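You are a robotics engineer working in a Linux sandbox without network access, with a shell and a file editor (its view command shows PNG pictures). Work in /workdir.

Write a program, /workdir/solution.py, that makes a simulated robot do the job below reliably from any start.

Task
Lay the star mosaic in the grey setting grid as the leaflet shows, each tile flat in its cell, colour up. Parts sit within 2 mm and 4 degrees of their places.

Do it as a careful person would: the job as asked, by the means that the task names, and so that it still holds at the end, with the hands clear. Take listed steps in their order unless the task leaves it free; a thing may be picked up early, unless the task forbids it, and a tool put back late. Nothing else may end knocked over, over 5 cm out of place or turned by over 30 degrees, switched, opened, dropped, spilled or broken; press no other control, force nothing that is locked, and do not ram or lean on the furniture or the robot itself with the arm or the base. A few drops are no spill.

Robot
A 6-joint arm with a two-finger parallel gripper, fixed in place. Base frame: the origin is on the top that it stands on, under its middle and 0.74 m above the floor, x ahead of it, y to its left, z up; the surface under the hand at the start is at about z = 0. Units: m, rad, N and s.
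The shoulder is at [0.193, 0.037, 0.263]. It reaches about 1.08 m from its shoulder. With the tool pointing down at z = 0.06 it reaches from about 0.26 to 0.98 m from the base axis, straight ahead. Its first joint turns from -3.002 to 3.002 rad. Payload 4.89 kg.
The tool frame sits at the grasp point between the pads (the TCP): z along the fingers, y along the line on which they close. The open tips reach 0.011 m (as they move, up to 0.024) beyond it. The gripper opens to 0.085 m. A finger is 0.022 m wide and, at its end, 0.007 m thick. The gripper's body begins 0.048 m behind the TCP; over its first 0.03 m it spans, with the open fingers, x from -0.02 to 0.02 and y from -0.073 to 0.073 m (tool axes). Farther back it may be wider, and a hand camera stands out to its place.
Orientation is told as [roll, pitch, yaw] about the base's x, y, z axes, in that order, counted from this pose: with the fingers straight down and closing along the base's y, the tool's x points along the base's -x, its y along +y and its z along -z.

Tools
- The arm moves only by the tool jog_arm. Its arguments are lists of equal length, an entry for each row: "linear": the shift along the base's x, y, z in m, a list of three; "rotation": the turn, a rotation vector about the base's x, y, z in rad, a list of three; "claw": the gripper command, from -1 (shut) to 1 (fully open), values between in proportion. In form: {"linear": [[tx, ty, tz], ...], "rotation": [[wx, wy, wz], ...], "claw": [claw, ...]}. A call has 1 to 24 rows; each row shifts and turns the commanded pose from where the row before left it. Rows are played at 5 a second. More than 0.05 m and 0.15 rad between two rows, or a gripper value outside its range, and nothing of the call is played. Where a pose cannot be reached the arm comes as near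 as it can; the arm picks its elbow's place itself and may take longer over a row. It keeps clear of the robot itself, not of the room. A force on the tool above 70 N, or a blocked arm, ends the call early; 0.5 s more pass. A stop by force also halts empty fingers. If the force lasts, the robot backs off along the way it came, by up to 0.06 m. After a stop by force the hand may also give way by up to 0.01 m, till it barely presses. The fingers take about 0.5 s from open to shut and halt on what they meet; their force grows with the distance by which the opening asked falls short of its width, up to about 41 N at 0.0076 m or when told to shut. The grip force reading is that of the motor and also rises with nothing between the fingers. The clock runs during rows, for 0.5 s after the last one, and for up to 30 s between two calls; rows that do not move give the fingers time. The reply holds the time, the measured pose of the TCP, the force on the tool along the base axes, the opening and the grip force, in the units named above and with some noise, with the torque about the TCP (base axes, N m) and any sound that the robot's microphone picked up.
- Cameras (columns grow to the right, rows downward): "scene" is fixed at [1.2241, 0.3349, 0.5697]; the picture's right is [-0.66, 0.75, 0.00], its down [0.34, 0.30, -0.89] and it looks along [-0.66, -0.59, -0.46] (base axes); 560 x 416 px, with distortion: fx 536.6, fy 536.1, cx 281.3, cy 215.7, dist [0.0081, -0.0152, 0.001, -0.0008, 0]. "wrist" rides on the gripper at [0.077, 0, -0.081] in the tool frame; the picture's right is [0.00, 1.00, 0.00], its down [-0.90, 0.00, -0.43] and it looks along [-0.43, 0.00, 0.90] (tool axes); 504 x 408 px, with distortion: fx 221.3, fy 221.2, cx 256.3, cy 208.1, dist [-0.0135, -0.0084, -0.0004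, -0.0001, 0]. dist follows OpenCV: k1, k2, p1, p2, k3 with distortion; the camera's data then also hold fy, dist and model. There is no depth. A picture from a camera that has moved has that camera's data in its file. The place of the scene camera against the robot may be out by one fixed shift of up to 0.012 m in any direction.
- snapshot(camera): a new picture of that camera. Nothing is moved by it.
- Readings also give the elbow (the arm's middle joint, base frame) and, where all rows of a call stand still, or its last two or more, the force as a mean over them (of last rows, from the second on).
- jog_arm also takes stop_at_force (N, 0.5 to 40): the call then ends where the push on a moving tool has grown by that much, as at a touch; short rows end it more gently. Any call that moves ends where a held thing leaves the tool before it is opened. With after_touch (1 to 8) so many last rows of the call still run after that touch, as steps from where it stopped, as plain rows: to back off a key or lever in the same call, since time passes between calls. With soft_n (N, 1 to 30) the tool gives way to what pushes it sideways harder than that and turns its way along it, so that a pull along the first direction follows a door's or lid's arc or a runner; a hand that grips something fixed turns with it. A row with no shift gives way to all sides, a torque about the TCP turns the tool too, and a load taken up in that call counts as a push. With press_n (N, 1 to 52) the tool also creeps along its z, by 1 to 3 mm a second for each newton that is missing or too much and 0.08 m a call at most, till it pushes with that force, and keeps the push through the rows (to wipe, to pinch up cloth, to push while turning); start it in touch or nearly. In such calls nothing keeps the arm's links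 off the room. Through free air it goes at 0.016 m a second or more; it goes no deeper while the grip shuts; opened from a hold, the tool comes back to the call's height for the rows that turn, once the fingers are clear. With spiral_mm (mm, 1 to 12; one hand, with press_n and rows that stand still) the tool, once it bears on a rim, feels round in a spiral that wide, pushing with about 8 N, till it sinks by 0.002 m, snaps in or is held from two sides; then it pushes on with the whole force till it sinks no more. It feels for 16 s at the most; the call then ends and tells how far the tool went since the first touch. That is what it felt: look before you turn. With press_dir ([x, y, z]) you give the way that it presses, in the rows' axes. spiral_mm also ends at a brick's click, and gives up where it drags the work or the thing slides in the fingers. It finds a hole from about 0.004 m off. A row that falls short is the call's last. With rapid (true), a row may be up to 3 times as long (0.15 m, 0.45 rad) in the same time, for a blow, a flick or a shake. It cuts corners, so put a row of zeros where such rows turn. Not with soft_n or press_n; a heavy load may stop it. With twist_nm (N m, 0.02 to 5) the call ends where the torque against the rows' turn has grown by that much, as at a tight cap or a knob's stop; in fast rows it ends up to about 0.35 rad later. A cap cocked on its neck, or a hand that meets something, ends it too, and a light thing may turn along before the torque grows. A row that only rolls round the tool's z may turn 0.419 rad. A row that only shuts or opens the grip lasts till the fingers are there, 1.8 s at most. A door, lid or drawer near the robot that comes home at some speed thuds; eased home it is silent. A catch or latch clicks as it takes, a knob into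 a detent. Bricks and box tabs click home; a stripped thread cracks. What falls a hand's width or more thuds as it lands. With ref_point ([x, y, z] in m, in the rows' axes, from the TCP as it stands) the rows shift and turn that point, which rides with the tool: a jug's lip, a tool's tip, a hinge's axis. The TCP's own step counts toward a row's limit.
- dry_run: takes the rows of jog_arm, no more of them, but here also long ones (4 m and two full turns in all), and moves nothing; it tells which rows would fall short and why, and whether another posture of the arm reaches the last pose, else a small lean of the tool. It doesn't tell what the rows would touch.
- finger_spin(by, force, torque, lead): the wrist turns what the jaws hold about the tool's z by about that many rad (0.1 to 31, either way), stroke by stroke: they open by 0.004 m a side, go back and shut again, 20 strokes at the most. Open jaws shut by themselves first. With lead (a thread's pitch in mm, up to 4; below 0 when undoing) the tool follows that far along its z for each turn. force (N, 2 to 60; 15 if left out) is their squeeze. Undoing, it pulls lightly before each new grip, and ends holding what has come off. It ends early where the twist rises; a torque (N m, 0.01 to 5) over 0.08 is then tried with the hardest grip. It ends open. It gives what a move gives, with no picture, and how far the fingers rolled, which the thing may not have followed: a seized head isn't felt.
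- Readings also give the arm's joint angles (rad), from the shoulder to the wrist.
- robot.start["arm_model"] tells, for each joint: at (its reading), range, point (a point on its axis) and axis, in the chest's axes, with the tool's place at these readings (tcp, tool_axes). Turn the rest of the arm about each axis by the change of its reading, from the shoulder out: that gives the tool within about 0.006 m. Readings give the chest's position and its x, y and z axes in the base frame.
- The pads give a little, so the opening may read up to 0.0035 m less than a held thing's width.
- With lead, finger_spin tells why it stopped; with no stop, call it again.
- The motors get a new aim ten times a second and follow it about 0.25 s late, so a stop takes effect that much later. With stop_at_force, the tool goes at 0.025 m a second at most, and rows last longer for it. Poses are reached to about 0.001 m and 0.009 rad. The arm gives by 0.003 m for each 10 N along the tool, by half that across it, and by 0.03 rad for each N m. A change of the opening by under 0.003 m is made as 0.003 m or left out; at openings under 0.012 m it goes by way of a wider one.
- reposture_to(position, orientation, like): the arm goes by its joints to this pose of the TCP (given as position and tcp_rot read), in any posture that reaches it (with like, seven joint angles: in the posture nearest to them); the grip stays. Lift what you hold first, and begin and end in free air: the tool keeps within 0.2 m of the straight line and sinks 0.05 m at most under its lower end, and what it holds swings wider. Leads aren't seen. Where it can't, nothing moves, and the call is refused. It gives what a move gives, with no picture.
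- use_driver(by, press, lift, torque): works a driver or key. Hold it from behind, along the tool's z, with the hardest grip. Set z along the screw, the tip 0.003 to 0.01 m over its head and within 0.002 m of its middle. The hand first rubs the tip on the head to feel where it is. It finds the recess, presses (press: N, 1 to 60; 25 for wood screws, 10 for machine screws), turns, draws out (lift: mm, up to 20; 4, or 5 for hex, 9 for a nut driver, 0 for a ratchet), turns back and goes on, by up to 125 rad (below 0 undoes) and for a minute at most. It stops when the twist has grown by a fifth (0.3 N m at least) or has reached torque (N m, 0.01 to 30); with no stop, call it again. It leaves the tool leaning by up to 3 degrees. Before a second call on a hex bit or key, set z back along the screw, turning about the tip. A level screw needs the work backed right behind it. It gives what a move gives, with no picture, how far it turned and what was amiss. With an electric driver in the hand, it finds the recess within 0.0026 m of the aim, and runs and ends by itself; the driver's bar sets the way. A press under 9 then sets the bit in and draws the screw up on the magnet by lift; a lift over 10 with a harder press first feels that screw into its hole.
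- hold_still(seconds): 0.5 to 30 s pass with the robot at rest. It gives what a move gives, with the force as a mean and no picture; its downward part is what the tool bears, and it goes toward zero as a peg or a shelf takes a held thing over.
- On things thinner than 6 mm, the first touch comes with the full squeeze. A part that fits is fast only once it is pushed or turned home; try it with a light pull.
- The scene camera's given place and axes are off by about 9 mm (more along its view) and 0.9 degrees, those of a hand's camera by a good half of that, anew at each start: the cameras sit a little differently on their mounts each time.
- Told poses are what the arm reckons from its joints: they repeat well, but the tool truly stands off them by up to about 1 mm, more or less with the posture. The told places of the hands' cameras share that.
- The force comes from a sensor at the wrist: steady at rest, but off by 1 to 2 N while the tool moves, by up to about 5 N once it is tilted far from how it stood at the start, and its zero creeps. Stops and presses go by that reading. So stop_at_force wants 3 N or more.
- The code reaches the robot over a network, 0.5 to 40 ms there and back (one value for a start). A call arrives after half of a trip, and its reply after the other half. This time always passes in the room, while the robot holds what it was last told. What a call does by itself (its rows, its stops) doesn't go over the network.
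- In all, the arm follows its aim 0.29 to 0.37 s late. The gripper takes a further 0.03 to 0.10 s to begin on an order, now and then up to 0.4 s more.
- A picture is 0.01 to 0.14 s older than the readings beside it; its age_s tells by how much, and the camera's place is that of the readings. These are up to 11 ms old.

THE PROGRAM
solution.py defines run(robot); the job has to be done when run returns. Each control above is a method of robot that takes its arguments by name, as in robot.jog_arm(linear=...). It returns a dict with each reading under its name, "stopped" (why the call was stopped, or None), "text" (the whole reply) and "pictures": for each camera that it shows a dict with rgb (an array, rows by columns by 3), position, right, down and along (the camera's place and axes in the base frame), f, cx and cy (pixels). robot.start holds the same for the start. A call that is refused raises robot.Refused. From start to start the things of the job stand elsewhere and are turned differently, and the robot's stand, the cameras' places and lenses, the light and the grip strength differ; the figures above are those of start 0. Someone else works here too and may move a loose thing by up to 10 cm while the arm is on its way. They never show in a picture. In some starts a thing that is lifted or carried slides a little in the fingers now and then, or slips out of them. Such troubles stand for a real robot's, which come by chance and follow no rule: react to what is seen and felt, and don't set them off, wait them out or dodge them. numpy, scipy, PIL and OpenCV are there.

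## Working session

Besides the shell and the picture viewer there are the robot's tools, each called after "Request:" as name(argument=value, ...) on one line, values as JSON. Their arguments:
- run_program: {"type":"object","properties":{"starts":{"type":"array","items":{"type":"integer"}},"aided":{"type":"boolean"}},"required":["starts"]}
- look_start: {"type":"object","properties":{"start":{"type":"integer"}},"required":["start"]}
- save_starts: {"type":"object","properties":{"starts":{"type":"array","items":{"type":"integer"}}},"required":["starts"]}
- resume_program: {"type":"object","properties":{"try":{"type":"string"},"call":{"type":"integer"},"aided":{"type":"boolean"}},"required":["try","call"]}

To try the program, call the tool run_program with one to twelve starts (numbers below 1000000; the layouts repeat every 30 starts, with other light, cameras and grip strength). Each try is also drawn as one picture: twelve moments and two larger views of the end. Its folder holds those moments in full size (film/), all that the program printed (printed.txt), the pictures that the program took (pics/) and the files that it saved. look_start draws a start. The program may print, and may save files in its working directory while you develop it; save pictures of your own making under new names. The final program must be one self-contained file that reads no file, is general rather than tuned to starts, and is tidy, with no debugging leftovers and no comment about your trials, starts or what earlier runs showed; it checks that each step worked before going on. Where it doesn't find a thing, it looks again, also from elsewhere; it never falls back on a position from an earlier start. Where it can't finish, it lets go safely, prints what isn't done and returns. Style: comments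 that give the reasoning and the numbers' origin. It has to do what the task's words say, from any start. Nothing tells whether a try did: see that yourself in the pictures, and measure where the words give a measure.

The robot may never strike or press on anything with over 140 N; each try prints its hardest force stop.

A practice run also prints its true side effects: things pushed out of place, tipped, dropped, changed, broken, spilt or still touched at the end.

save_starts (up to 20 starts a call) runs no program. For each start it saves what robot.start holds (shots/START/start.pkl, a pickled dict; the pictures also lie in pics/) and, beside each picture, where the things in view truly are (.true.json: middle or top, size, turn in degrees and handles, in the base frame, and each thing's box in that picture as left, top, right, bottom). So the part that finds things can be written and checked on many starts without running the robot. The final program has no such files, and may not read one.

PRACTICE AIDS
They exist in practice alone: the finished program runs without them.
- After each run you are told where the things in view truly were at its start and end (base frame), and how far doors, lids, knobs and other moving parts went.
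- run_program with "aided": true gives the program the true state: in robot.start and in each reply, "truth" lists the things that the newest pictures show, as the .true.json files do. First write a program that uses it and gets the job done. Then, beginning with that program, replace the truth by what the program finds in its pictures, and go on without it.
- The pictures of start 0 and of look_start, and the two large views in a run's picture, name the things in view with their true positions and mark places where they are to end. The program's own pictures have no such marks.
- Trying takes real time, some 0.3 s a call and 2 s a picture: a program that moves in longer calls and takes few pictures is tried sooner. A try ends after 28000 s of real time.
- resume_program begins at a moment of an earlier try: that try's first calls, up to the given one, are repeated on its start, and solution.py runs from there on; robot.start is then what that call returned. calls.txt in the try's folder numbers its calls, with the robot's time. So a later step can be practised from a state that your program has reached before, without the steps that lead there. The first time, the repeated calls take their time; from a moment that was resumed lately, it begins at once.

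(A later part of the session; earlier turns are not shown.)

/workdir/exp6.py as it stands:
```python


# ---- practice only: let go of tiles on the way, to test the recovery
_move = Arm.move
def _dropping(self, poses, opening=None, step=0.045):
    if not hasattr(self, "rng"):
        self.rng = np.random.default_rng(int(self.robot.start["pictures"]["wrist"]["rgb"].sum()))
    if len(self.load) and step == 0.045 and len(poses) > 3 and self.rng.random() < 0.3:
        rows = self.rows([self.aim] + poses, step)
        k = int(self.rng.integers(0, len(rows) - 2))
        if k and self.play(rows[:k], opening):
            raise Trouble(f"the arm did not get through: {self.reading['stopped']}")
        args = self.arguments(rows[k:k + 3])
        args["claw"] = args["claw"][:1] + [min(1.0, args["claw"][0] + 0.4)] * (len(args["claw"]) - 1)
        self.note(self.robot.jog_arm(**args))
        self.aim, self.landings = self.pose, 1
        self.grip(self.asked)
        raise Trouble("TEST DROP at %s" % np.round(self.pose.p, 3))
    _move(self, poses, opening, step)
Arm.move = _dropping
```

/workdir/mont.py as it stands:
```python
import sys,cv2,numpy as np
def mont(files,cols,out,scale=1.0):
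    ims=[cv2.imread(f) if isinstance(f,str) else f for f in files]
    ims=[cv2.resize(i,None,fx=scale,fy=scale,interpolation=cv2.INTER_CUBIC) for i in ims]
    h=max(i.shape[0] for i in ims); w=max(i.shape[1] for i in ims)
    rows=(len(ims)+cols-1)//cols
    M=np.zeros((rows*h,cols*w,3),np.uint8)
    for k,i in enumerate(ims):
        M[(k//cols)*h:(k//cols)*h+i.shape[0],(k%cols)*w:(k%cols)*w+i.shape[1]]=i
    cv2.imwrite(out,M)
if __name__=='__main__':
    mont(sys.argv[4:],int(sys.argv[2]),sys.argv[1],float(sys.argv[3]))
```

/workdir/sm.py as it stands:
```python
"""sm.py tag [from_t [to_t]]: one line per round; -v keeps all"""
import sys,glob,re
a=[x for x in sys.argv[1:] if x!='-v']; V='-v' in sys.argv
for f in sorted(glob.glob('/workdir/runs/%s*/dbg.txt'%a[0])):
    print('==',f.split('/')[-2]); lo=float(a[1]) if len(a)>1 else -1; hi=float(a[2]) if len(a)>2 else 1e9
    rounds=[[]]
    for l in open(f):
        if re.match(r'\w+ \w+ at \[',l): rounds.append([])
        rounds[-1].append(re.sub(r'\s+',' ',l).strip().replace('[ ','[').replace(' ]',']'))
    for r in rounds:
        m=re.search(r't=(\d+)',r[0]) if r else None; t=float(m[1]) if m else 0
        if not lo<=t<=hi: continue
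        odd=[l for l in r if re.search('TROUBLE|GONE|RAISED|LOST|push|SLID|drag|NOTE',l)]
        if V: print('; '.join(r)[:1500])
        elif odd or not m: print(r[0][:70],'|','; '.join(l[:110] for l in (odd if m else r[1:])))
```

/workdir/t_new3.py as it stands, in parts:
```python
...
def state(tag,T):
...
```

Request:
run_program(starts=[107,149,133,127,130,135,136,138,139,140,143,147])

```text
start 107: the program ran to its end; ended at 2173 s after 1278 calls; force stops 0; side effects: none; picture: runs/021_start107/film.png
truly, at the start (base frame, m): mosaic setting grid middle [0.352, 0.051, 0.014], turned -135.0 degrees; diamond tile middle [0.269, 0.261, 0.017], turned -43.0 degrees; diamond tile middle [0.298, 0.381, 0.017], turned -48.0 degrees; diamond tile middle [0.179, 0.352, 0.017], turned -44.0 degrees; diamond tile middle [0.208, 0.471, 0.017], turned -46.0 degrees; diamond tile middle [0.344, 0.335, 0.017], turned -43.0 degrees; diamond tile middle [0.224, 0.306, 0.017], turned -48.0 degrees; diamond tile middle [0.073, 0.284, 0.017], turned 79.0 degrees; diamond tile middle [0.102, 0.447, 0.014], turned -110.0 degrees; triangle tile middle [0.106, 0.196, 0.008], turned -135.0 degrees; triangle tile middle [0.15, 0.238, 0.017], turned -48.0 degrees; triangle tile middle [0.158, 0.134, 0.014], turned -115.0 degrees; triangle tile middle [0.052, 0.391, 0.012], turned -146.0 degrees; square tile middle [0.458, -0.172, 0.008], turned -142.0 degrees; square tile middle [0.565, -0.175, 0.017], turned -48.0 degrees; square tile middle [0.517, -0.128, 0.017], turned -44.0 degrees
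truly, at the end (base frame, m): mosaic setting grid middle [0.352, 0.051, 0.014], turned -135.0 degrees; diamond tile middle [0.368, 0.091, 0.032], turned -22.0 degrees; diamond tile middle [0.391, 0.036, 0.032], turned -112.0 degrees; diamond tile middle [0.337, 0.013, 0.032], turned 158.0 degrees; diamond tile middle [0.314, 0.068, 0.032], turned -112.0 degrees; diamond tile middle [0.314, 0.035, 0.032], turned -67.0 degrees; diamond tile middle [0.392, 0.067, 0.032], turned -67.0 degrees; diamond tile middle [0.336, 0.091, 0.032], turned 23.0 degrees; diamond tile middle [0.369, 0.012, 0.032], turned -157.0 degrees; triangle tile middle [0.396, 0.096, 0.032], turned 45.0 degrees; triangle tile middle [0.397, 0.007, 0.032], turned -44.0 degrees; triangle tile middle [0.308, 0.096, 0.032], turned 135.0 degrees; triangle tile middle [0.308, 0.007, 0.032], turned -135.0 degrees; square tile middle [0.274, 0.051, 0.032], turned -135.0 degrees; square tile middle [0.43, 0.052, 0.032], turned -45.0 degrees; square tile middle [0.352, -0.027, 0.032], turned -45.0 degrees
Stopped, as no further green bar is to be found. Not laid: 2 x green bar

start 149: the program ran to its end; ended at 1312 s after 861 calls; force stops 0; side effects: none; picture: runs/021_start149/film.png
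truly, at the start (base frame, m): mosaic setting grid middle [0.4, -0.098, 0.014], turned 46.0 degrees; diamond tile middle [0.544, 0.014, 0.017], turned -133.0 degrees; diamond tile middle [0.679, -0.01, 0.017], turned 86.0 degrees; diamond tile middle [0.634, 0.104, 0.017], turned -134.0 degrees; diamond tile middle [0.83, 0.077, 0.008], turned 34.0 degrees; diamond tile middle [0.618, -0.061, 0.017], turned -133.0 degrees; diamond tile middle [0.582, 0.07, 0.017], turned 69.0 degrees; diamond tile middle [0.751, 0.021, 0.017], turned -125.0 degrees; diamond tile middle [0.66, 0.207, 0.017], turned 96.0 degrees; triangle tile middle [0.474, 0.11, 0.017], turned 0.0 degrees; triangle tile middle [0.499, 0.217, 0.008], turned -58.0 degrees; triangle tile middle [0.555, 0.195, 0.017], turned -26.0 degrees; triangle tile middle [0.573, 0.291, 0.008], turned -107.0 degrees; square tile middle [0.107, -0.282, 0.017], turned -138.0 degrees; square tile middle [0.154, -0.234, 0.017], turned -134.0 degrees; square tile middle [0.156, -0.329, 0.017], turned 57.0 degrees
truly, at the end (base frame, m): mosaic setting grid middle [0.4, -0.098, 0.014], turned 46.0 degrees; diamond tile middle [0.385, -0.136, 0.032], turned 158.0 degrees; diamond tile middle [0.44, -0.114, 0.032], turned 68.0 degrees; diamond tile middle [0.36, -0.082, 0.032], turned 68.0 degrees; diamond tile middle [0.417, -0.058, 0.032], turned -22.0 degrees; diamond tile middle [0.417, -0.136, 0.032], turned -157.0 degrees; diamond tile middle [0.44, -0.081, 0.032], turned 113.0 degrees; diamond tile middle [0.361, -0.114, 0.032], turned 113.0 degrees; diamond tile middle [0.383, -0.058, 0.032], turned 23.0 degrees; triangle tile middle [0.444, -0.053, 0.032], turned 46.0 degrees; triangle tile middle [0.357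, -0.143, 0.032], turned -135.0 degrees; triangle tile middle [0.445, -0.141, 0.032], turned -44.0 degrees; triangle tile middle [0.355, -0.054, 0.032], turned 136.0 degrees; square tile middle [0.479, -0.097, 0.032], turned -44.0 degrees; square tile middle [0.322, -0.098, 0.032], turned 136.0 degrees; square tile middle [0.401, -0.176, 0.032], turned 136.0 degrees
The mosaic is laid.

start 133: the program ran to its end; ended at 1256 s after 831 calls; force stops 0; side effects: none; picture: runs/021_start133/film.png
truly, at the start (base frame, m): mosaic setting grid middle [0.49, -0.385, 0.014], turned 178.0 degrees; diamond tile middle [0.697, -0.342, 0.017], turned -22.0 degrees; diamond tile middle [0.758, -0.48, 0.017], turned 177.0 degrees; diamond tile middle [0.841, -0.268, 0.017], turned 3.0 degrees; diamond tile middle [0.924, -0.501, 0.017], turned -95.0 degrees; diamond tile middle [0.694, -0.48, 0.017], turned -178.0 degrees; diamond tile middle [0.829, -0.371, 0.017], turned -142.0 degrees; diamond tile middle [0.822, -0.48, 0.017], turned -179.0 degrees; diamond tile middle [0.938, -0.413, 0.014], turned -54.0 degrees; triangle tile middle [0.69, -0.241, 0.017], turned -133.0 degrees; triangle tile middle [0.763, -0.275, 0.017], turned 177.0 degrees; triangle tile middle [0.914, -0.207, 0.008], turned 105.0 degrees; triangle tile middle [0.907, -0.295, 0.017], turned 56.0 degrees; square tile middle [0.056, -0.325, 0.013], turned -99.0 degrees; square tile middle [0.177, -0.275, 0.017], turned 177.0 degrees; square tile middle [0.243, -0.275, 0.017], turned -179.0 degrees
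truly, at the end (base frame, m): mosaic setting grid middle [0.49, -0.385, 0.014], turned 178.0 degrees; diamond tile middle [0.451, -0.4, 0.032], turned -70.0 degrees; diamond tile middle [0.53, -0.371, 0.032], turned 110.0 degrees; diamond tile middle [0.476, -0.346, 0.032], turned 20.0 degrees; diamond tile middle [0.619, -0.123, 0.008], turned 19.0 degrees; diamond tile middle [0.694, -0.48, 0.017], turned -178.0 degrees; diamond tile middle [0.748, -0.329, 0.017], turned -142.0 degrees; diamond tile middle [0.822, -0.48, 0.017], turned -179.0 degrees; diamond tile middle [0.938, -0.413, 0.014], turned -54.0 degrees; triangle tile middle [0.687, -0.249, 0.017], turned -130.0 degrees; triangle tile middle [0.763, -0.275, 0.017], turned 177.0 degrees; triangle tile middle [0.914, -0.207, 0.008], turned 105.0 degrees; triangle tile middle [0.907, -0.295, 0.017], turned 56.0 degrees; square tile middle [0.056, -0.325, 0.013], turned -99.0 degrees; square tile middle [0.177, -0.275, 0.017], turned 177.0 degrees; square tile middle [0.243, -0.275, 0.017], turned -179.0 degrees
Stopped, as no further blue diamond is to be found. Not laid: 1 x blue diamond, 4 x yellow diamond, 4 x white triangle, 4 x red square, 4 x green bar

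start 127: the program ran to its end; ended at 2020 s after 1175 calls; force stops 1, the hardest at 70 N; side effects: none; picture: runs/021_start127/film.png
truly, at the start (base frame, m): mosaic setting grid middle [0.486, -0.344, 0.014], turned 180.0 degrees; diamond tile middle [0.69, -0.389, 0.017], turned 90.0 degrees; diamond tile middle [0.758, -0.48, 0.017], turned 177.0 degrees; diamond tile middle [0.862, -0.282, 0.017], turned 70.0 degrees; diamond tile middle [0.886, -0.48, 0.017], turned 179.0 degrees; diamond tile middle [0.694, -0.48, 0.017], turned -178.0 degrees; diamond tile middle [0.72, -0.338, 0.017], turned -88.0 degrees; diamond tile middle [0.822, -0.48, 0.017], turned -179.0 degrees; diamond tile middle [0.741, -0.189, 0.008], turned -121.0 degrees; triangle tile middle [0.865, -0.198, 0.008], turned -60.0 degrees; triangle tile middle [0.81, -0.386, 0.017], turned 166.0 degrees; triangle tile middle [0.912, -0.356, 0.017], turned -12.0 degrees; triangle tile middle [0.945, -0.261, 0.011], turned -145.0 degrees; square tile middle [0.055, -0.308, 0.013], turned 41.0 degrees; square tile middle [0.122, -0.317, 0.017], turned -3.0 degrees; square tile middle [0.241, -0.254, 0.017], turned -7.0 degrees
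truly, at the end (base frame, m): mosaic setting grid middle [0.486, -0.344, 0.014], turned 180.0 degrees; diamond tile middle [0.526, -0.328, 0.032], turned 112.0 degrees; diamond tile middle [0.47, -0.305, 0.032], turned -158.0 degrees; diamond tile middle [0.502, -0.383, 0.032], turned 22.0 degrees; diamond tile middle [0.446, -0.36, 0.032], turned 112.0 degrees; diamond tile middle [0.502, -0.306, 0.032], turned 157.0 degrees; diamond tile middle [0.447, -0.327, 0.032], turned -113.0 degrees; diamond tile middle [0.469, -0.383, 0.032], turned 157.0 degrees; diamond tile middle [0.525, -0.361, 0.032], turned -113.0 degrees; triangle tile middle [0.485, -0.407, 0.032], turned -91.0 degrees; triangle tile middle [0.423, -0.343, 0.032], turned 180.0 degrees; triangle tile middle [0.549, -0.345, 0.032], turned 0.0 degrees; triangle tile middle [0.487, -0.281, 0.032], turned 90.0 degrees; square tile middle [0.541, -0.4, 0.032], turned 0.0 degrees; square tile middle [0.542, -0.289, 0.032], turned 89.0 degrees; square tile middle [0.43, -0.399, 0.032], turned -1.0 degrees
Stopped, as no further green bar is to be found. Not laid: 1 x green bar

start 130: the program ran to its end; ended at 1177 s after 807 calls; force stops 0; side effects: none; picture: runs/021_start130/film.png
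truly, at the start (base frame, m): mosaic setting grid middle [0.501, -0.324, 0.014], turned -172.0 degrees; diamond tile middle [0.694, -0.375, 0.017], turned -178.0 degrees; diamond tile middle [0.758, -0.48, 0.017], turned 177.0 degrees; diamond tile middle [0.822, -0.375, 0.017], turned -179.0 degrees; diamond tile middle [0.886, -0.48, 0.017], turned 179.0 degrees; diamond tile middle [0.694, -0.48, 0.017], turned -178.0 degrees; diamond tile middle [0.758, -0.375, 0.017], turned 177.0 degrees; diamond tile middle [0.937, -0.229, 0.013], turned -125.0 degrees; diamond tile middle [0.899, -0.391, 0.017], turned -161.0 degrees; triangle tile middle [0.736, -0.206, 0.008], turned 89.0 degrees; triangle tile middle [0.811, -0.48, 0.017], turned -17.0 degrees; triangle tile middle [0.848, -0.208, 0.008], turned 90.0 degrees; triangle tile middle [0.924, -0.302, 0.017], turned -84.0 degrees; square tile middle [0.271, -0.204, 0.012], turned 163.0 degrees; square tile middle [0.108, -0.276, 0.017], turned 77.0 degrees; square tile middle [0.243, -0.275, 0.017], turned -179.0 degrees
truly, at the end (base frame, m): mosaic setting grid middle [0.501, -0.324, 0.014], turned -172.0 degrees; diamond tile middle [0.48, -0.287, 0.032], turned -150.0 degrees; diamond tile middle [0.523, -0.361, 0.032], turned -149.0 degrees; diamond tile middle [0.465, -0.346, 0.032], turned 120.0 degrees; diamond tile middle [0.538, -0.302, 0.032], turned 120.0 degrees; diamond tile middle [0.512, -0.283, 0.032], turned 166.0 degrees; diamond tile middle [0.491, -0.365, 0.032], turned 166.0 degrees; diamond tile middle [0.541, -0.334, 0.032], turned -105.0 degrees; diamond tile middle [0.46, -0.313, 0.032], turned 76.0 degrees; triangle tile middle [0.438, -0.332, 0.032], turned -172.0 degrees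; triangle tile middle [0.563, -0.316, 0.032], turned 8.0 degrees; triangle tile middle [0.493, -0.262, 0.032], turned 98.0 degrees; triangle tile middle [0.509, -0.387, 0.032], turned -82.0 degrees; square tile middle [0.564, -0.371, 0.032], turned -172.0 degrees; square tile middle [0.548, -0.261, 0.032], turned 98.0 degrees; square tile middle [0.438, -0.277, 0.032], turned -172.0 degrees
The mosaic is laid.

start 135: the program ran to its end; ended at 1211 s after 755 calls; force stops 0; side effects: none; picture: runs/021_start135/film.png
truly, at the start (base frame, m): mosaic setting grid middle [0.501, -0.371, 0.014], turned -176.0 degrees; diamond tile middle [0.694, -0.375, 0.017], turned -178.0 degrees; diamond tile middle [0.758, -0.48, 0.017], turned 177.0 degrees; diamond tile middle [0.822, -0.375, 0.017], turned -179.0 degrees; diamond tile middle [0.886, -0.48, 0.017], turned 179.0 degrees; diamond tile middle [0.694, -0.48, 0.017], turned -178.0 degrees; diamond tile middle [0.758, -0.375, 0.017], turned 177.0 degrees; diamond tile middle [0.822, -0.48, 0.017], turned -179.0 degrees; diamond tile middle [0.886, -0.36, 0.017], turned 2.0 degrees; triangle tile middle [0.699, -0.244, 0.017], turned -98.0 degrees; triangle tile middle [0.891, -0.205, 0.008], turned 172.0 degrees; triangle tile middle [0.772, -0.198, 0.008], turned -50.0 degrees; triangle tile middle [0.891, -0.274, 0.017], turned 179.0 degrees; square tile middle [0.083, -0.289, 0.017], turned -178.0 degrees; square tile middle [0.177, -0.275, 0.017], turned 177.0 degrees; square tile middle [0.243, -0.275, 0.017], turned -179.0 degrees
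truly, at the end (base frame, m): mosaic setting grid middle [0.501, -0.371, 0.014], turned -176.0 degrees; diamond tile middle [0.578, -0.188, 0.008], turned -32.0 degrees; diamond tile middle [0.483, -0.334, 0.032], turned -153.0 degrees; diamond tile middle [0.463, -0.391, 0.032], turned 117.0 degrees; diamond tile middle [0.644, -0.38, 0.015], turned -95.0 degrees; diamond tile middle [0.691, -0.481, 0.017], turned -175.0 degrees; diamond tile middle [0.756, -0.364, 0.017], turned 171.0 degrees; diamond tile middle [0.822, -0.48, 0.017], turned -179.0 degrees; diamond tile middle [0.886, -0.36, 0.017], turned 2.0 degrees; triangle tile middle [0.699, -0.244, 0.017], turned -98.0 degrees; triangle tile middle [0.891, -0.205, 0.008], turned 172.0 degrees; triangle tile middle [0.772, -0.198, 0.008], turned -50.0 degrees; triangle tile middle [0.891, -0.274, 0.017], turned 179.0 degrees; square tile middle [0.083, -0.289, 0.017], turned -178.0 degrees; square tile middle [0.177, -0.275, 0.017], turned 177.0 degrees; square tile middle [0.243, -0.275, 0.017], turned -179.0 degrees
Stopped, as trying again does not help. Not laid: 2 x blue diamond, 4 x yellow diamond, 4 x white triangle, 4 x red square, 4 x green bar

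start 136: the program ran to its end; ended at 2222 s after 1306 calls; force stops 0; side effects: none; picture: runs/021_start136/film.png
truly, at the start (base frame, m): mosaic setting grid middle [0.454, -0.301, 0.014], turned 177.0 degrees; diamond tile middle [0.639, -0.34, 0.017], turned -109.0 degrees; diamond tile middle [0.708, -0.43, 0.017], turned 177.0 degrees; diamond tile middle [0.772, -0.325, 0.017], turned -179.0 degrees; diamond tile middle [0.895, -0.406, 0.014], turned -81.0 degrees; diamond tile middle [0.644, -0.43, 0.017], turned -178.0 degrees; diamond tile middle [0.887, -0.164, 0.008], turned 38.0 degrees; diamond tile middle [0.773, -0.441, 0.017], turned -173.0 degrees; diamond tile middle [0.88, -0.33, 0.016], turned 131.0 degrees; triangle tile middle [0.649, -0.224, 0.017], turned -178.0 degrees; triangle tile middle [0.66, -0.153, 0.008], turned 17.0 degrees; triangle tile middle [0.764, -0.249, 0.017], turned -54.0 degrees; triangle tile middle [0.794, -0.153, 0.01], turned -13.0 degrees; square tile middle [0.044, -0.256, 0.017], turned -13.0 degrees; square tile middle [0.195, -0.22, 0.017], turned 73.0 degrees; square tile middle [0.264, -0.16, 0.013], turned -77.0 degrees
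truly, at the end (base frame, m): mosaic setting grid middle [0.451, -0.301, 0.014], turned 178.0 degrees; diamond tile middle [0.492, -0.286, 0.032], turned -70.0 degrees; diamond tile middle [0.437, -0.261, 0.032], turned -160.0 degrees; diamond tile middle [0.466, -0.341, 0.032], turned -160.0 degrees; diamond tile middle [0.412, -0.316, 0.032], turned -70.0 degrees; diamond tile middle [0.49, -0.319, 0.032], turned -115.0 degrees; diamond tile middle [0.469, -0.263, 0.032], turned -25.0 degrees; diamond tile middle [0.434, -0.34, 0.032], turned 155.0 degrees; diamond tile middle [0.413, -0.283, 0.032], turned 65.0 degrees; triangle tile middle [0.389, -0.298, 0.032], turned 178.0 degrees; triangle tile middle [0.514, -0.303, 0.032], turned -2.0 degrees; triangle tile middle [0.45, -0.364, 0.032], turned -92.0 degrees; triangle tile middle [0.454, -0.238, 0.032], turned 88.0 degrees; square tile middle [0.393, -0.355, 0.032], turned 88.0 degrees; square tile middle [0.504, -0.359, 0.032], turned -92.0 degrees; square tile middle [0.398, -0.243, 0.032], turned -93.0 degrees
Stopped, as no further green bar is to be found. Not laid: 3 x green bar

start 138: the program ran to its end; ended at 84 s after 79 calls; force stops 0; side effects: none; picture: runs/021_start138/film.png
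truly, at the start (base frame, m): mosaic setting grid middle [0.504, -0.25, 0.014], turned -98.0 degrees; diamond tile middle [0.688, -0.28, 0.017], turned 17.0 degrees; diamond tile middle [0.758, -0.43, 0.017], turned 177.0 degrees; diamond tile middle [0.822, -0.325, 0.017], turned -179.0 degrees; diamond tile middle [0.918, -0.436, 0.017], turned -6.0 degrees; diamond tile middle [0.705, -0.39, 0.017], turned 170.0 degrees; diamond tile middle [0.758, -0.325, 0.017], turned 177.0 degrees; diamond tile middle [0.822, -0.43, 0.017], turned -179.0 degrees; diamond tile middle [0.912, -0.336, 0.017], turned 130.0 degrees; triangle tile middle [0.71, -0.159, 0.008], turned 107.0 degrees; triangle tile middle [0.816, -0.23, 0.017], turned -125.0 degrees; triangle tile middle [0.867, -0.157, 0.008], turned -100.0 degrees; triangle tile middle [0.896, -0.247, 0.017], turned -173.0 degrees; square tile middle [0.172, -0.228, 0.017], turned -95.0 degrees; square tile middle [0.064, -0.285, 0.014], turned 7.0 degrees; square tile middle [0.243, -0.225, 0.017], turned -179.0 degrees
truly, at the end (base frame, m): mosaic setting grid middle [0.504, -0.25, 0.014], turned -98.0 degrees; diamond tile middle [0.688, -0.28, 0.017], turned 17.0 degrees; diamond tile middle [0.758, -0.43, 0.017], turned 177.0 degrees; diamond tile middle [0.822, -0.325, 0.017], turned -179.0 degrees; diamond tile middle [0.918, -0.436, 0.017], turned -6.0 degrees; diamond tile middle [0.705, -0.39, 0.017], turned 170.0 degrees; diamond tile middle [0.758, -0.325, 0.017], turned 177.0 degrees; diamond tile middle [0.822, -0.43, 0.017], turned -179.0 degrees; diamond tile middle [0.912, -0.336, 0.017], turned 130.0 degrees; triangle tile middle [0.71, -0.159, 0.008], turned 107.0 degrees; triangle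 tile middle [0.816, -0.23, 0.017], turned -125.0 degrees; triangle tile middle [0.867, -0.157, 0.008], turned -100.0 degrees; triangle tile middle [0.896, -0.247, 0.017], turned -173.0 degrees; square tile middle [0.172, -0.228, 0.017], turned -95.0 degrees; square tile middle [0.064, -0.285, 0.014], turned 7.0 degrees; square tile middle [0.243, -0.225, 0.017], turned -179.0 degrees
Stopped, as the views of the grid do not agree. Not laid: 4 x blue diamond, 4 x yellow diamond, 4 x white triangle, 4 x red square, 4 x green bar

start 139: the program ran to its end; ended at 1058 s after 587 calls; force stops 0; side effects: none; picture: runs/021_start139/film.png
truly, at the start (base frame, m): mosaic setting grid middle [0.408, -0.329, 0.014], turned 177.0 degrees; diamond tile middle [0.594, -0.375, 0.017], turned -178.0 degrees; diamond tile middle [0.658, -0.48, 0.017], turned 177.0 degrees; diamond tile middle [0.604, -0.285, 0.017], turned -169.0 degrees; diamond tile middle [0.812, -0.513, 0.017], turned -77.0 degrees; diamond tile middle [0.594, -0.48, 0.017], turned -178.0 degrees; diamond tile middle [0.694, -0.374, 0.017], turned -109.0 degrees; diamond tile middle [0.722, -0.48, 0.017], turned -179.0 degrees; diamond tile middle [0.786, -0.375, 0.017], turned 179.0 degrees; triangle tile middle [0.591, -0.21, 0.011], turned -120.0 degrees; triangle tile middle [0.663, -0.274, 0.017], turned 177.0 degrees; triangle tile middle [0.727, -0.274, 0.017], turned -179.0 degrees; triangle tile middle [0.825, -0.257, 0.017], turned 125.0 degrees; square tile middle [-0.032, -0.308, 0.015], turned 91.0 degrees; square tile middle [0.077, -0.275, 0.017], turned 177.0 degrees; square tile middle [0.143, -0.275, 0.017], turned -179.0 degrees
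truly, at the end (base frame, m): 
Stopped, as no further blue diamond is to be found. Not laid: 1 x blue diamond, 4 x yellow diamond, 4 x white triangle, 4 x red square, 4 x green bar

start 140: the program ran to its end; ended at 1469 s after 945 calls; force stops 0; side effects: none; picture: runs/021_start140/film.png
truly, at the start (base frame, m): mosaic setting grid middle [0.398, -0.296, 0.014], turned 2.0 degrees; diamond tile middle [0.597, -0.391, 0.017], turned -2.0 degrees; diamond tile middle [0.672, -0.465, 0.017], turned -4.0 degrees; diamond tile middle [0.722, -0.375, 0.017], turned -179.0 degrees; diamond tile middle [0.836, -0.496, 0.015], turned -84.0 degrees; diamond tile middle [0.595, -0.464, 0.017], turned 88.0 degrees; diamond tile middle [0.658, -0.375, 0.017], turned 177.0 degrees; diamond tile middle [0.75, -0.464, 0.017], turned 24.0 degrees; diamond tile middle [0.813, -0.371, 0.017], turned 62.0 degrees; triangle tile middle [0.586, -0.254, 0.017], turned 82.0 degrees; triangle tile middle [0.675, -0.29, 0.017], turned 161.0 degrees; triangle tile middle [0.729, -0.2, 0.008], turned -18.0 degrees; triangle tile middle [0.84, -0.294, 0.008], turned 46.0 degrees; square tile middle [-0.04, -0.358, 0.014], turned -23.0 degrees; square tile middle [0.077, -0.275, 0.017], turned 177.0 degrees; square tile middle [0.142, -0.238, 0.017], turned -13.0 degrees
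truly, at the end (base frame, m): mosaic setting grid middle [0.398, -0.296, 0.014], turned 2.0 degrees; diamond tile middle [0.36, -0.313, 0.032], turned -66.0 degrees; diamond tile middle [0.416, -0.335, 0.032], turned 24.0 degrees; diamond tile middle [0.381, -0.258, 0.032], turned -156.0 degrees; diamond tile middle [0.437, -0.279, 0.032], turned -66.0 degrees; diamond tile middle [0.358, -0.28, 0.032], turned 69.0 degrees; diamond tile middle [0.414, -0.255, 0.032], turned 159.0 degrees; diamond tile middle [0.383, -0.336, 0.032], turned -20.0 degrees; diamond tile middle [0.438, -0.311, 0.032], turned 69.0 degrees; triangle tile middle [0.397, -0.233, 0.032], turned 92.0 degrees; triangle tile middle [0.336, -0.297, 0.032], turned -178.0 degrees; triangle tile middle [0.401, -0.358, 0.032], turned -88.0 degrees; triangle tile middle [0.461, -0.294, 0.032], turned 1.0 degrees; square tile middle [0.456, -0.35, 0.032], turned 2.0 degrees; square tile middle [0.453, -0.239, 0.032], turned -178.0 degrees; square tile middle [0.341, -0.242, 0.032], turned 1.0 degrees
Stopped, as no further green bar is to be found. Not laid: 2 x green bar

start 143: the program ran to its end; ended at 942 s after 637 calls; force stops 0; side effects: none; picture: runs/021_start143/film.png
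truly, at the start (base frame, m): mosaic setting grid middle [0.5, -0.315, 0.014], turned -176.0 degrees; diamond tile middle [0.694, -0.375, 0.017], turned -178.0 degrees; diamond tile middle [0.758, -0.48, 0.017], turned 177.0 degrees; diamond tile middle [0.908, -0.465, 0.017], turned -12.0 degrees; diamond tile middle [0.759, -0.211, 0.008], turned 98.0 degrees; diamond tile middle [0.694, -0.48, 0.017], turned -178.0 degrees; diamond tile middle [0.758, -0.375, 0.017], turned 177.0 degrees; diamond tile middle [0.823, -0.513, 0.017], turned -165.0 degrees; diamond tile middle [0.886, -0.375, 0.017], turned 179.0 degrees; triangle tile middle [0.694, -0.295, 0.017], turned -22.0 degrees; triangle tile middle [0.771, -0.284, 0.017], turned 28.0 degrees; triangle tile middle [0.827, -0.274, 0.017], turned -179.0 degrees; triangle tile middle [0.921, -0.277, 0.017], turned -27.0 degrees; square tile middle [0.082, -0.381, 0.017], turned 76.0 degrees; square tile middle [0.177, -0.275, 0.017], turned 177.0 degrees; square tile middle [0.252, -0.208, 0.013], turned 168.0 degrees
truly, at the end (base frame, m): mosaic setting grid middle [0.5, -0.315, 0.014], turned -176.0 degrees; diamond tile middle [0.636, -0.29, 0.008], turned -17.0 degrees; diamond tile middle [0.462, -0.334, 0.032], turned 117.0 degrees; diamond tile middle [0.519, -0.353, 0.032], turned -153.0 degrees; diamond tile middle [0.539, -0.295, 0.032], turned 117.0 degrees; diamond tile middle [0.694, -0.48, 0.017], turned -178.0 degrees; diamond tile middle [0.758, -0.375, 0.017], turned 177.0 degrees; diamond tile middle [0.823, -0.513, 0.017], turned -165.0 degrees; diamond tile middle [0.886, -0.375, 0.017], turned 179.0 degrees; triangle tile middle [0.694, -0.295, 0.017], turned -22.0 degrees;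 triangle tile middle [0.771, -0.284, 0.017], turned 28.0 degrees; triangle tile middle [0.827, -0.274, 0.017], turned -179.0 degrees; triangle tile middle [0.921, -0.277, 0.017], turned -27.0 degrees; square tile middle [0.082, -0.381, 0.017], turned 76.0 degrees; square tile middle [0.177, -0.275, 0.017], turned 177.0 degrees; square tile middle [0.252, -0.208, 0.013], turned 168.0 degrees
Stopped, as no further blue diamond is to be found. Not laid: 1 x blue diamond, 4 x yellow diamond, 4 x white triangle, 4 x red square, 4 x green bar

start 147: the program ran to its end; ended at 2162 s after 1226 calls; force stops 1, the hardest at 70 N; side effects: none; picture: runs/021_start147/film.png
truly, at the start (base frame, m): mosaic setting grid middle [0.403, -0.335, 0.014], turned -175.0 degrees; diamond tile middle [0.632, -0.4, 0.017], turned -87.0 degrees; diamond tile middle [0.658, -0.48, 0.017], turned 177.0 degrees; diamond tile middle [0.722, -0.375, 0.017], turned -179.0 degrees; diamond tile middle [0.839, -0.5, 0.013], turned -177.0 degrees; diamond tile middle [0.594, -0.48, 0.017], turned -178.0 degrees; diamond tile middle [0.667, -0.319, 0.017], turned 1.0 degrees; diamond tile middle [0.722, -0.48, 0.017], turned -179.0 degrees; diamond tile middle [0.786, -0.375, 0.017], turned 179.0 degrees; triangle tile middle [0.839, -0.417, 0.008], turned 15.0 degrees; triangle tile middle [0.595, -0.237, 0.017], turned 133.0 degrees; triangle tile middle [0.727, -0.257, 0.017], turned 26.0 degrees; triangle tile middle [0.84, -0.236, 0.008], turned -176.0 degrees; square tile middle [0.01, -0.275, 0.017], turned -178.0 degrees; square tile middle [0.204, -0.201, 0.008], turned 11.0 degrees; square tile middle [0.083, -0.319, 0.017], turned -93.0 degrees
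truly, at the end (base frame, m): mosaic setting grid middle [0.401, -0.335, 0.014], turned -176.0 degrees; diamond tile middle [0.42, -0.374, 0.032], turned -153.0 degrees; diamond tile middle [0.382, -0.297, 0.032], turned -153.0 degrees; diamond tile middle [0.439, -0.316, 0.032], turned -63.0 degrees; diamond tile middle [0.363, -0.355, 0.032], turned 117.0 degrees; diamond tile middle [0.442, -0.349, 0.032], turned -108.0 degrees; diamond tile middle [0.361, -0.322, 0.032], turned -108.0 degrees; diamond tile middle [0.388, -0.376, 0.032], turned 162.0 degrees; diamond tile middle [0.414, -0.295, 0.032], turned 162.0 degrees; triangle tile middle [0.464, -0.331, 0.032], turned 4.0 degrees; triangle tile middle [0.396, -0.273, 0.032], turned 94.0 degrees; triangle tile middle [0.443, -0.265, 0.034], turned 53.0 degrees; triangle tile middle [0.405, -0.398, 0.032], turned -86.0 degrees; square tile middle [0.01, -0.275, 0.017], turned -178.0 degrees; square tile middle [0.204, -0.201, 0.008], turned 11.0 degrees; square tile middle [0.083, -0.319, 0.017], turned -93.0 degrees
Stopped, as no further white triangle is to be found. Not laid: 1 x white triangle, 4 x red square, 4 x green bar
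```

```bash
cd /workdir
ls runs/021_start107/film | tail -4; for s in 107 133 127 135 136 139 140 143 147; do python sm.py 021_start$s | grep -c "TEST DROP" | tr '\n' ' '; done; python - <<'EOF'
import cv2,glob
from mont import mont
ims=[]
for s in (107,133,127,135,136,139,140,143,147):
    f=sorted(glob.glob('runs/021_start%d/film/*'%s)); 
    im=cv2.imread('runs/021_start%d/film.png'%s); print(im.shape)
EOF
```

```text
08_1132s.png
09_1476s.png
10_1821s.png
11_2173s.png
8 4 7 4 13 3 8 1 12 (1000, 1280, 3)
(1000, 1280, 3)
(1000, 1280, 3)
(1000, 1280, 3)
(1000, 1280, 3)
(1000, 1280, 3)
(1000, 1280, 3)
(1000, 1280, 3)
(1000, 1280, 3)
```

```bash
cd /workdir && cat > t_end.py <<'EOF'
"""t_end.py out cols scale run s1 s2..: the right large end view of each film"""
import sys,cv2
from mont import mont
ims=[]
for s in sys.argv[5:]:
    im=cv2.imread('runs/%s_start%s/film.png'%(sys.argv[4],s))[520:,640:].copy(); cv2.putText(im,s,(5,470),0,.8,(0,255,255),2); ims.append(im)
mont(ims,int(sys.argv[2]),sys.argv[1],float(sys.argv[3]))
EOF
python t_end.py v/a.png 3 0.85 021 107 133 127 135 136 139 140 143 147
```

```text
(no output)
```

View /workdir/v/a.png

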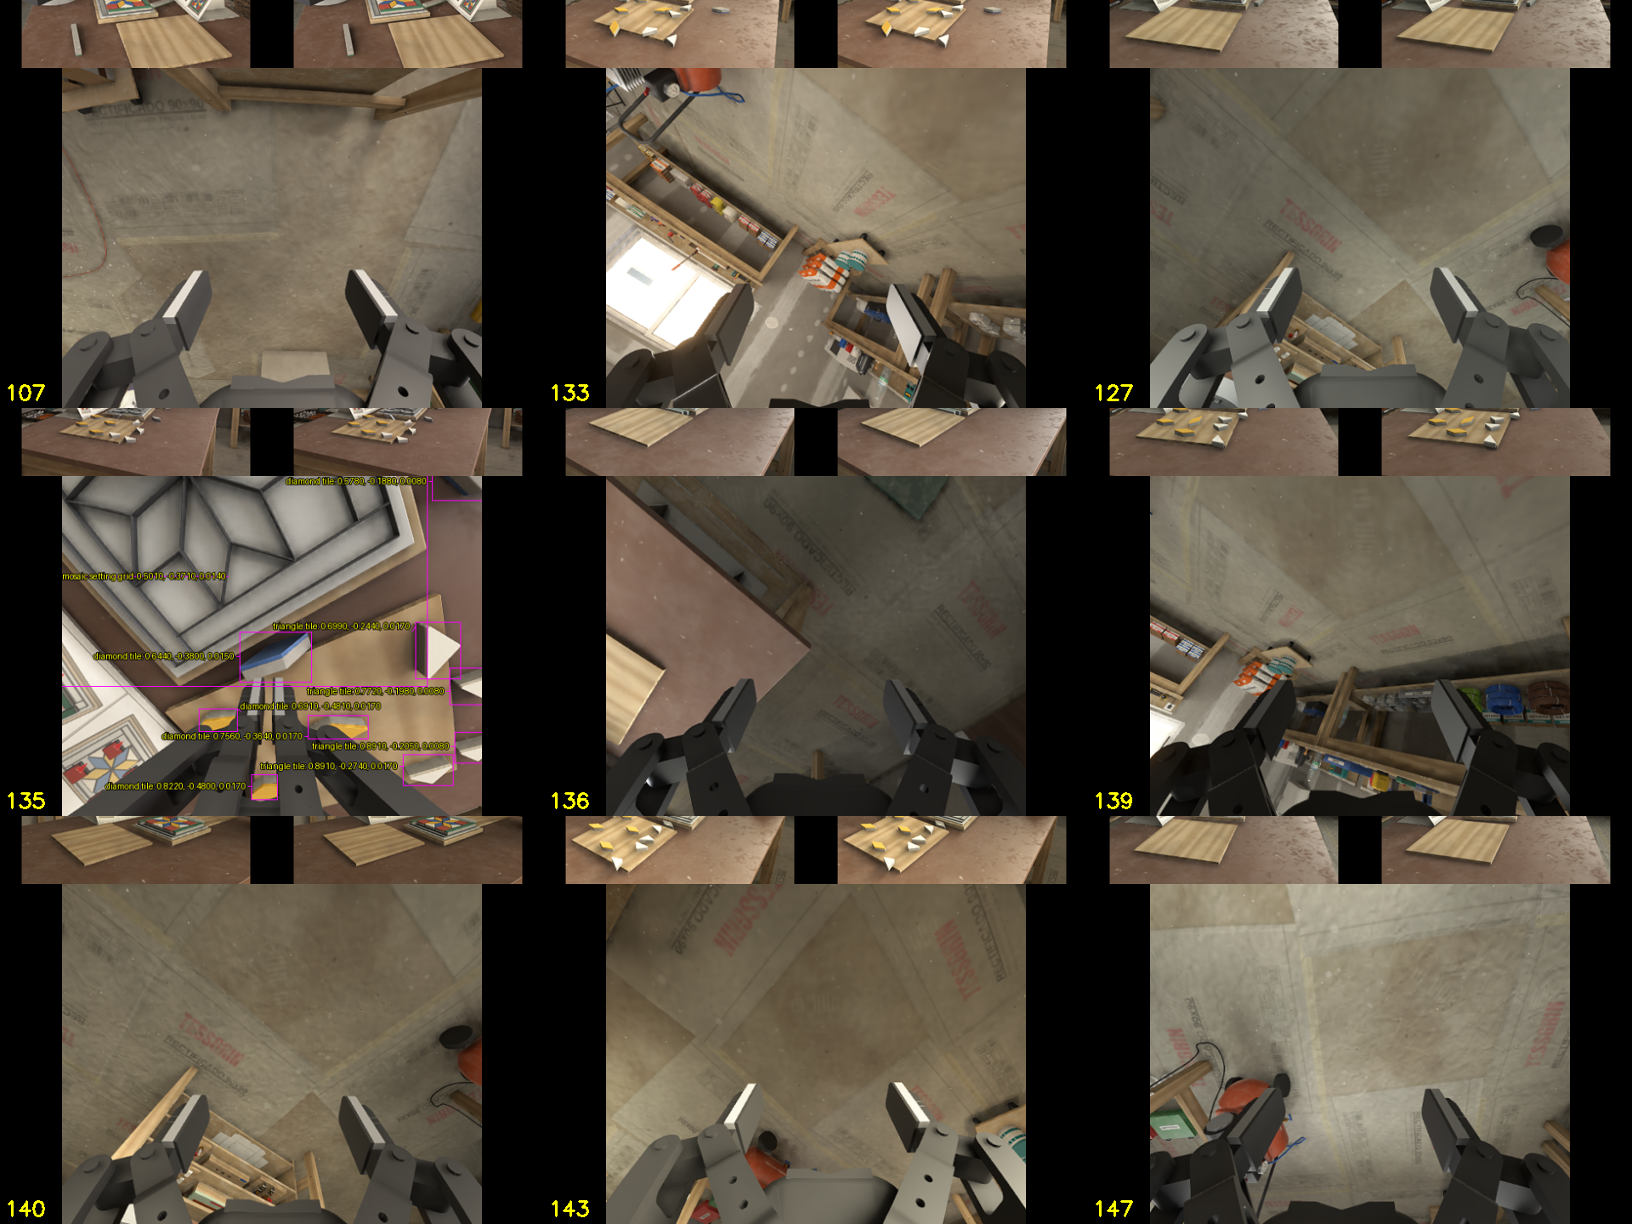

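```bash
cd /workdir && cat > t_end.py <<'EOF'
"""t_end.py out cols scale run s1 s2..: the last scene frame of each film"""
import sys,cv2,glob
from mont import mont
ims=[]
for s in sys.argv[5:]:
    im=cv2.imread(sorted(glob.glob('runs/%s_start%s/film/*'%(sys.argv[4],s)))[-1])[100:,:].copy(); cv2.putText(im,s,(5,25),0,.8,(0,255,255),2); ims.append(im)
mont(ims,int(sys.argv[2]),sys.argv[1],float(sys.argv[3]))
EOF
python t_end.py v/a.png 3 1 021 107 133 127 135 136 139 140 143 147
```

```text
(no output)
```

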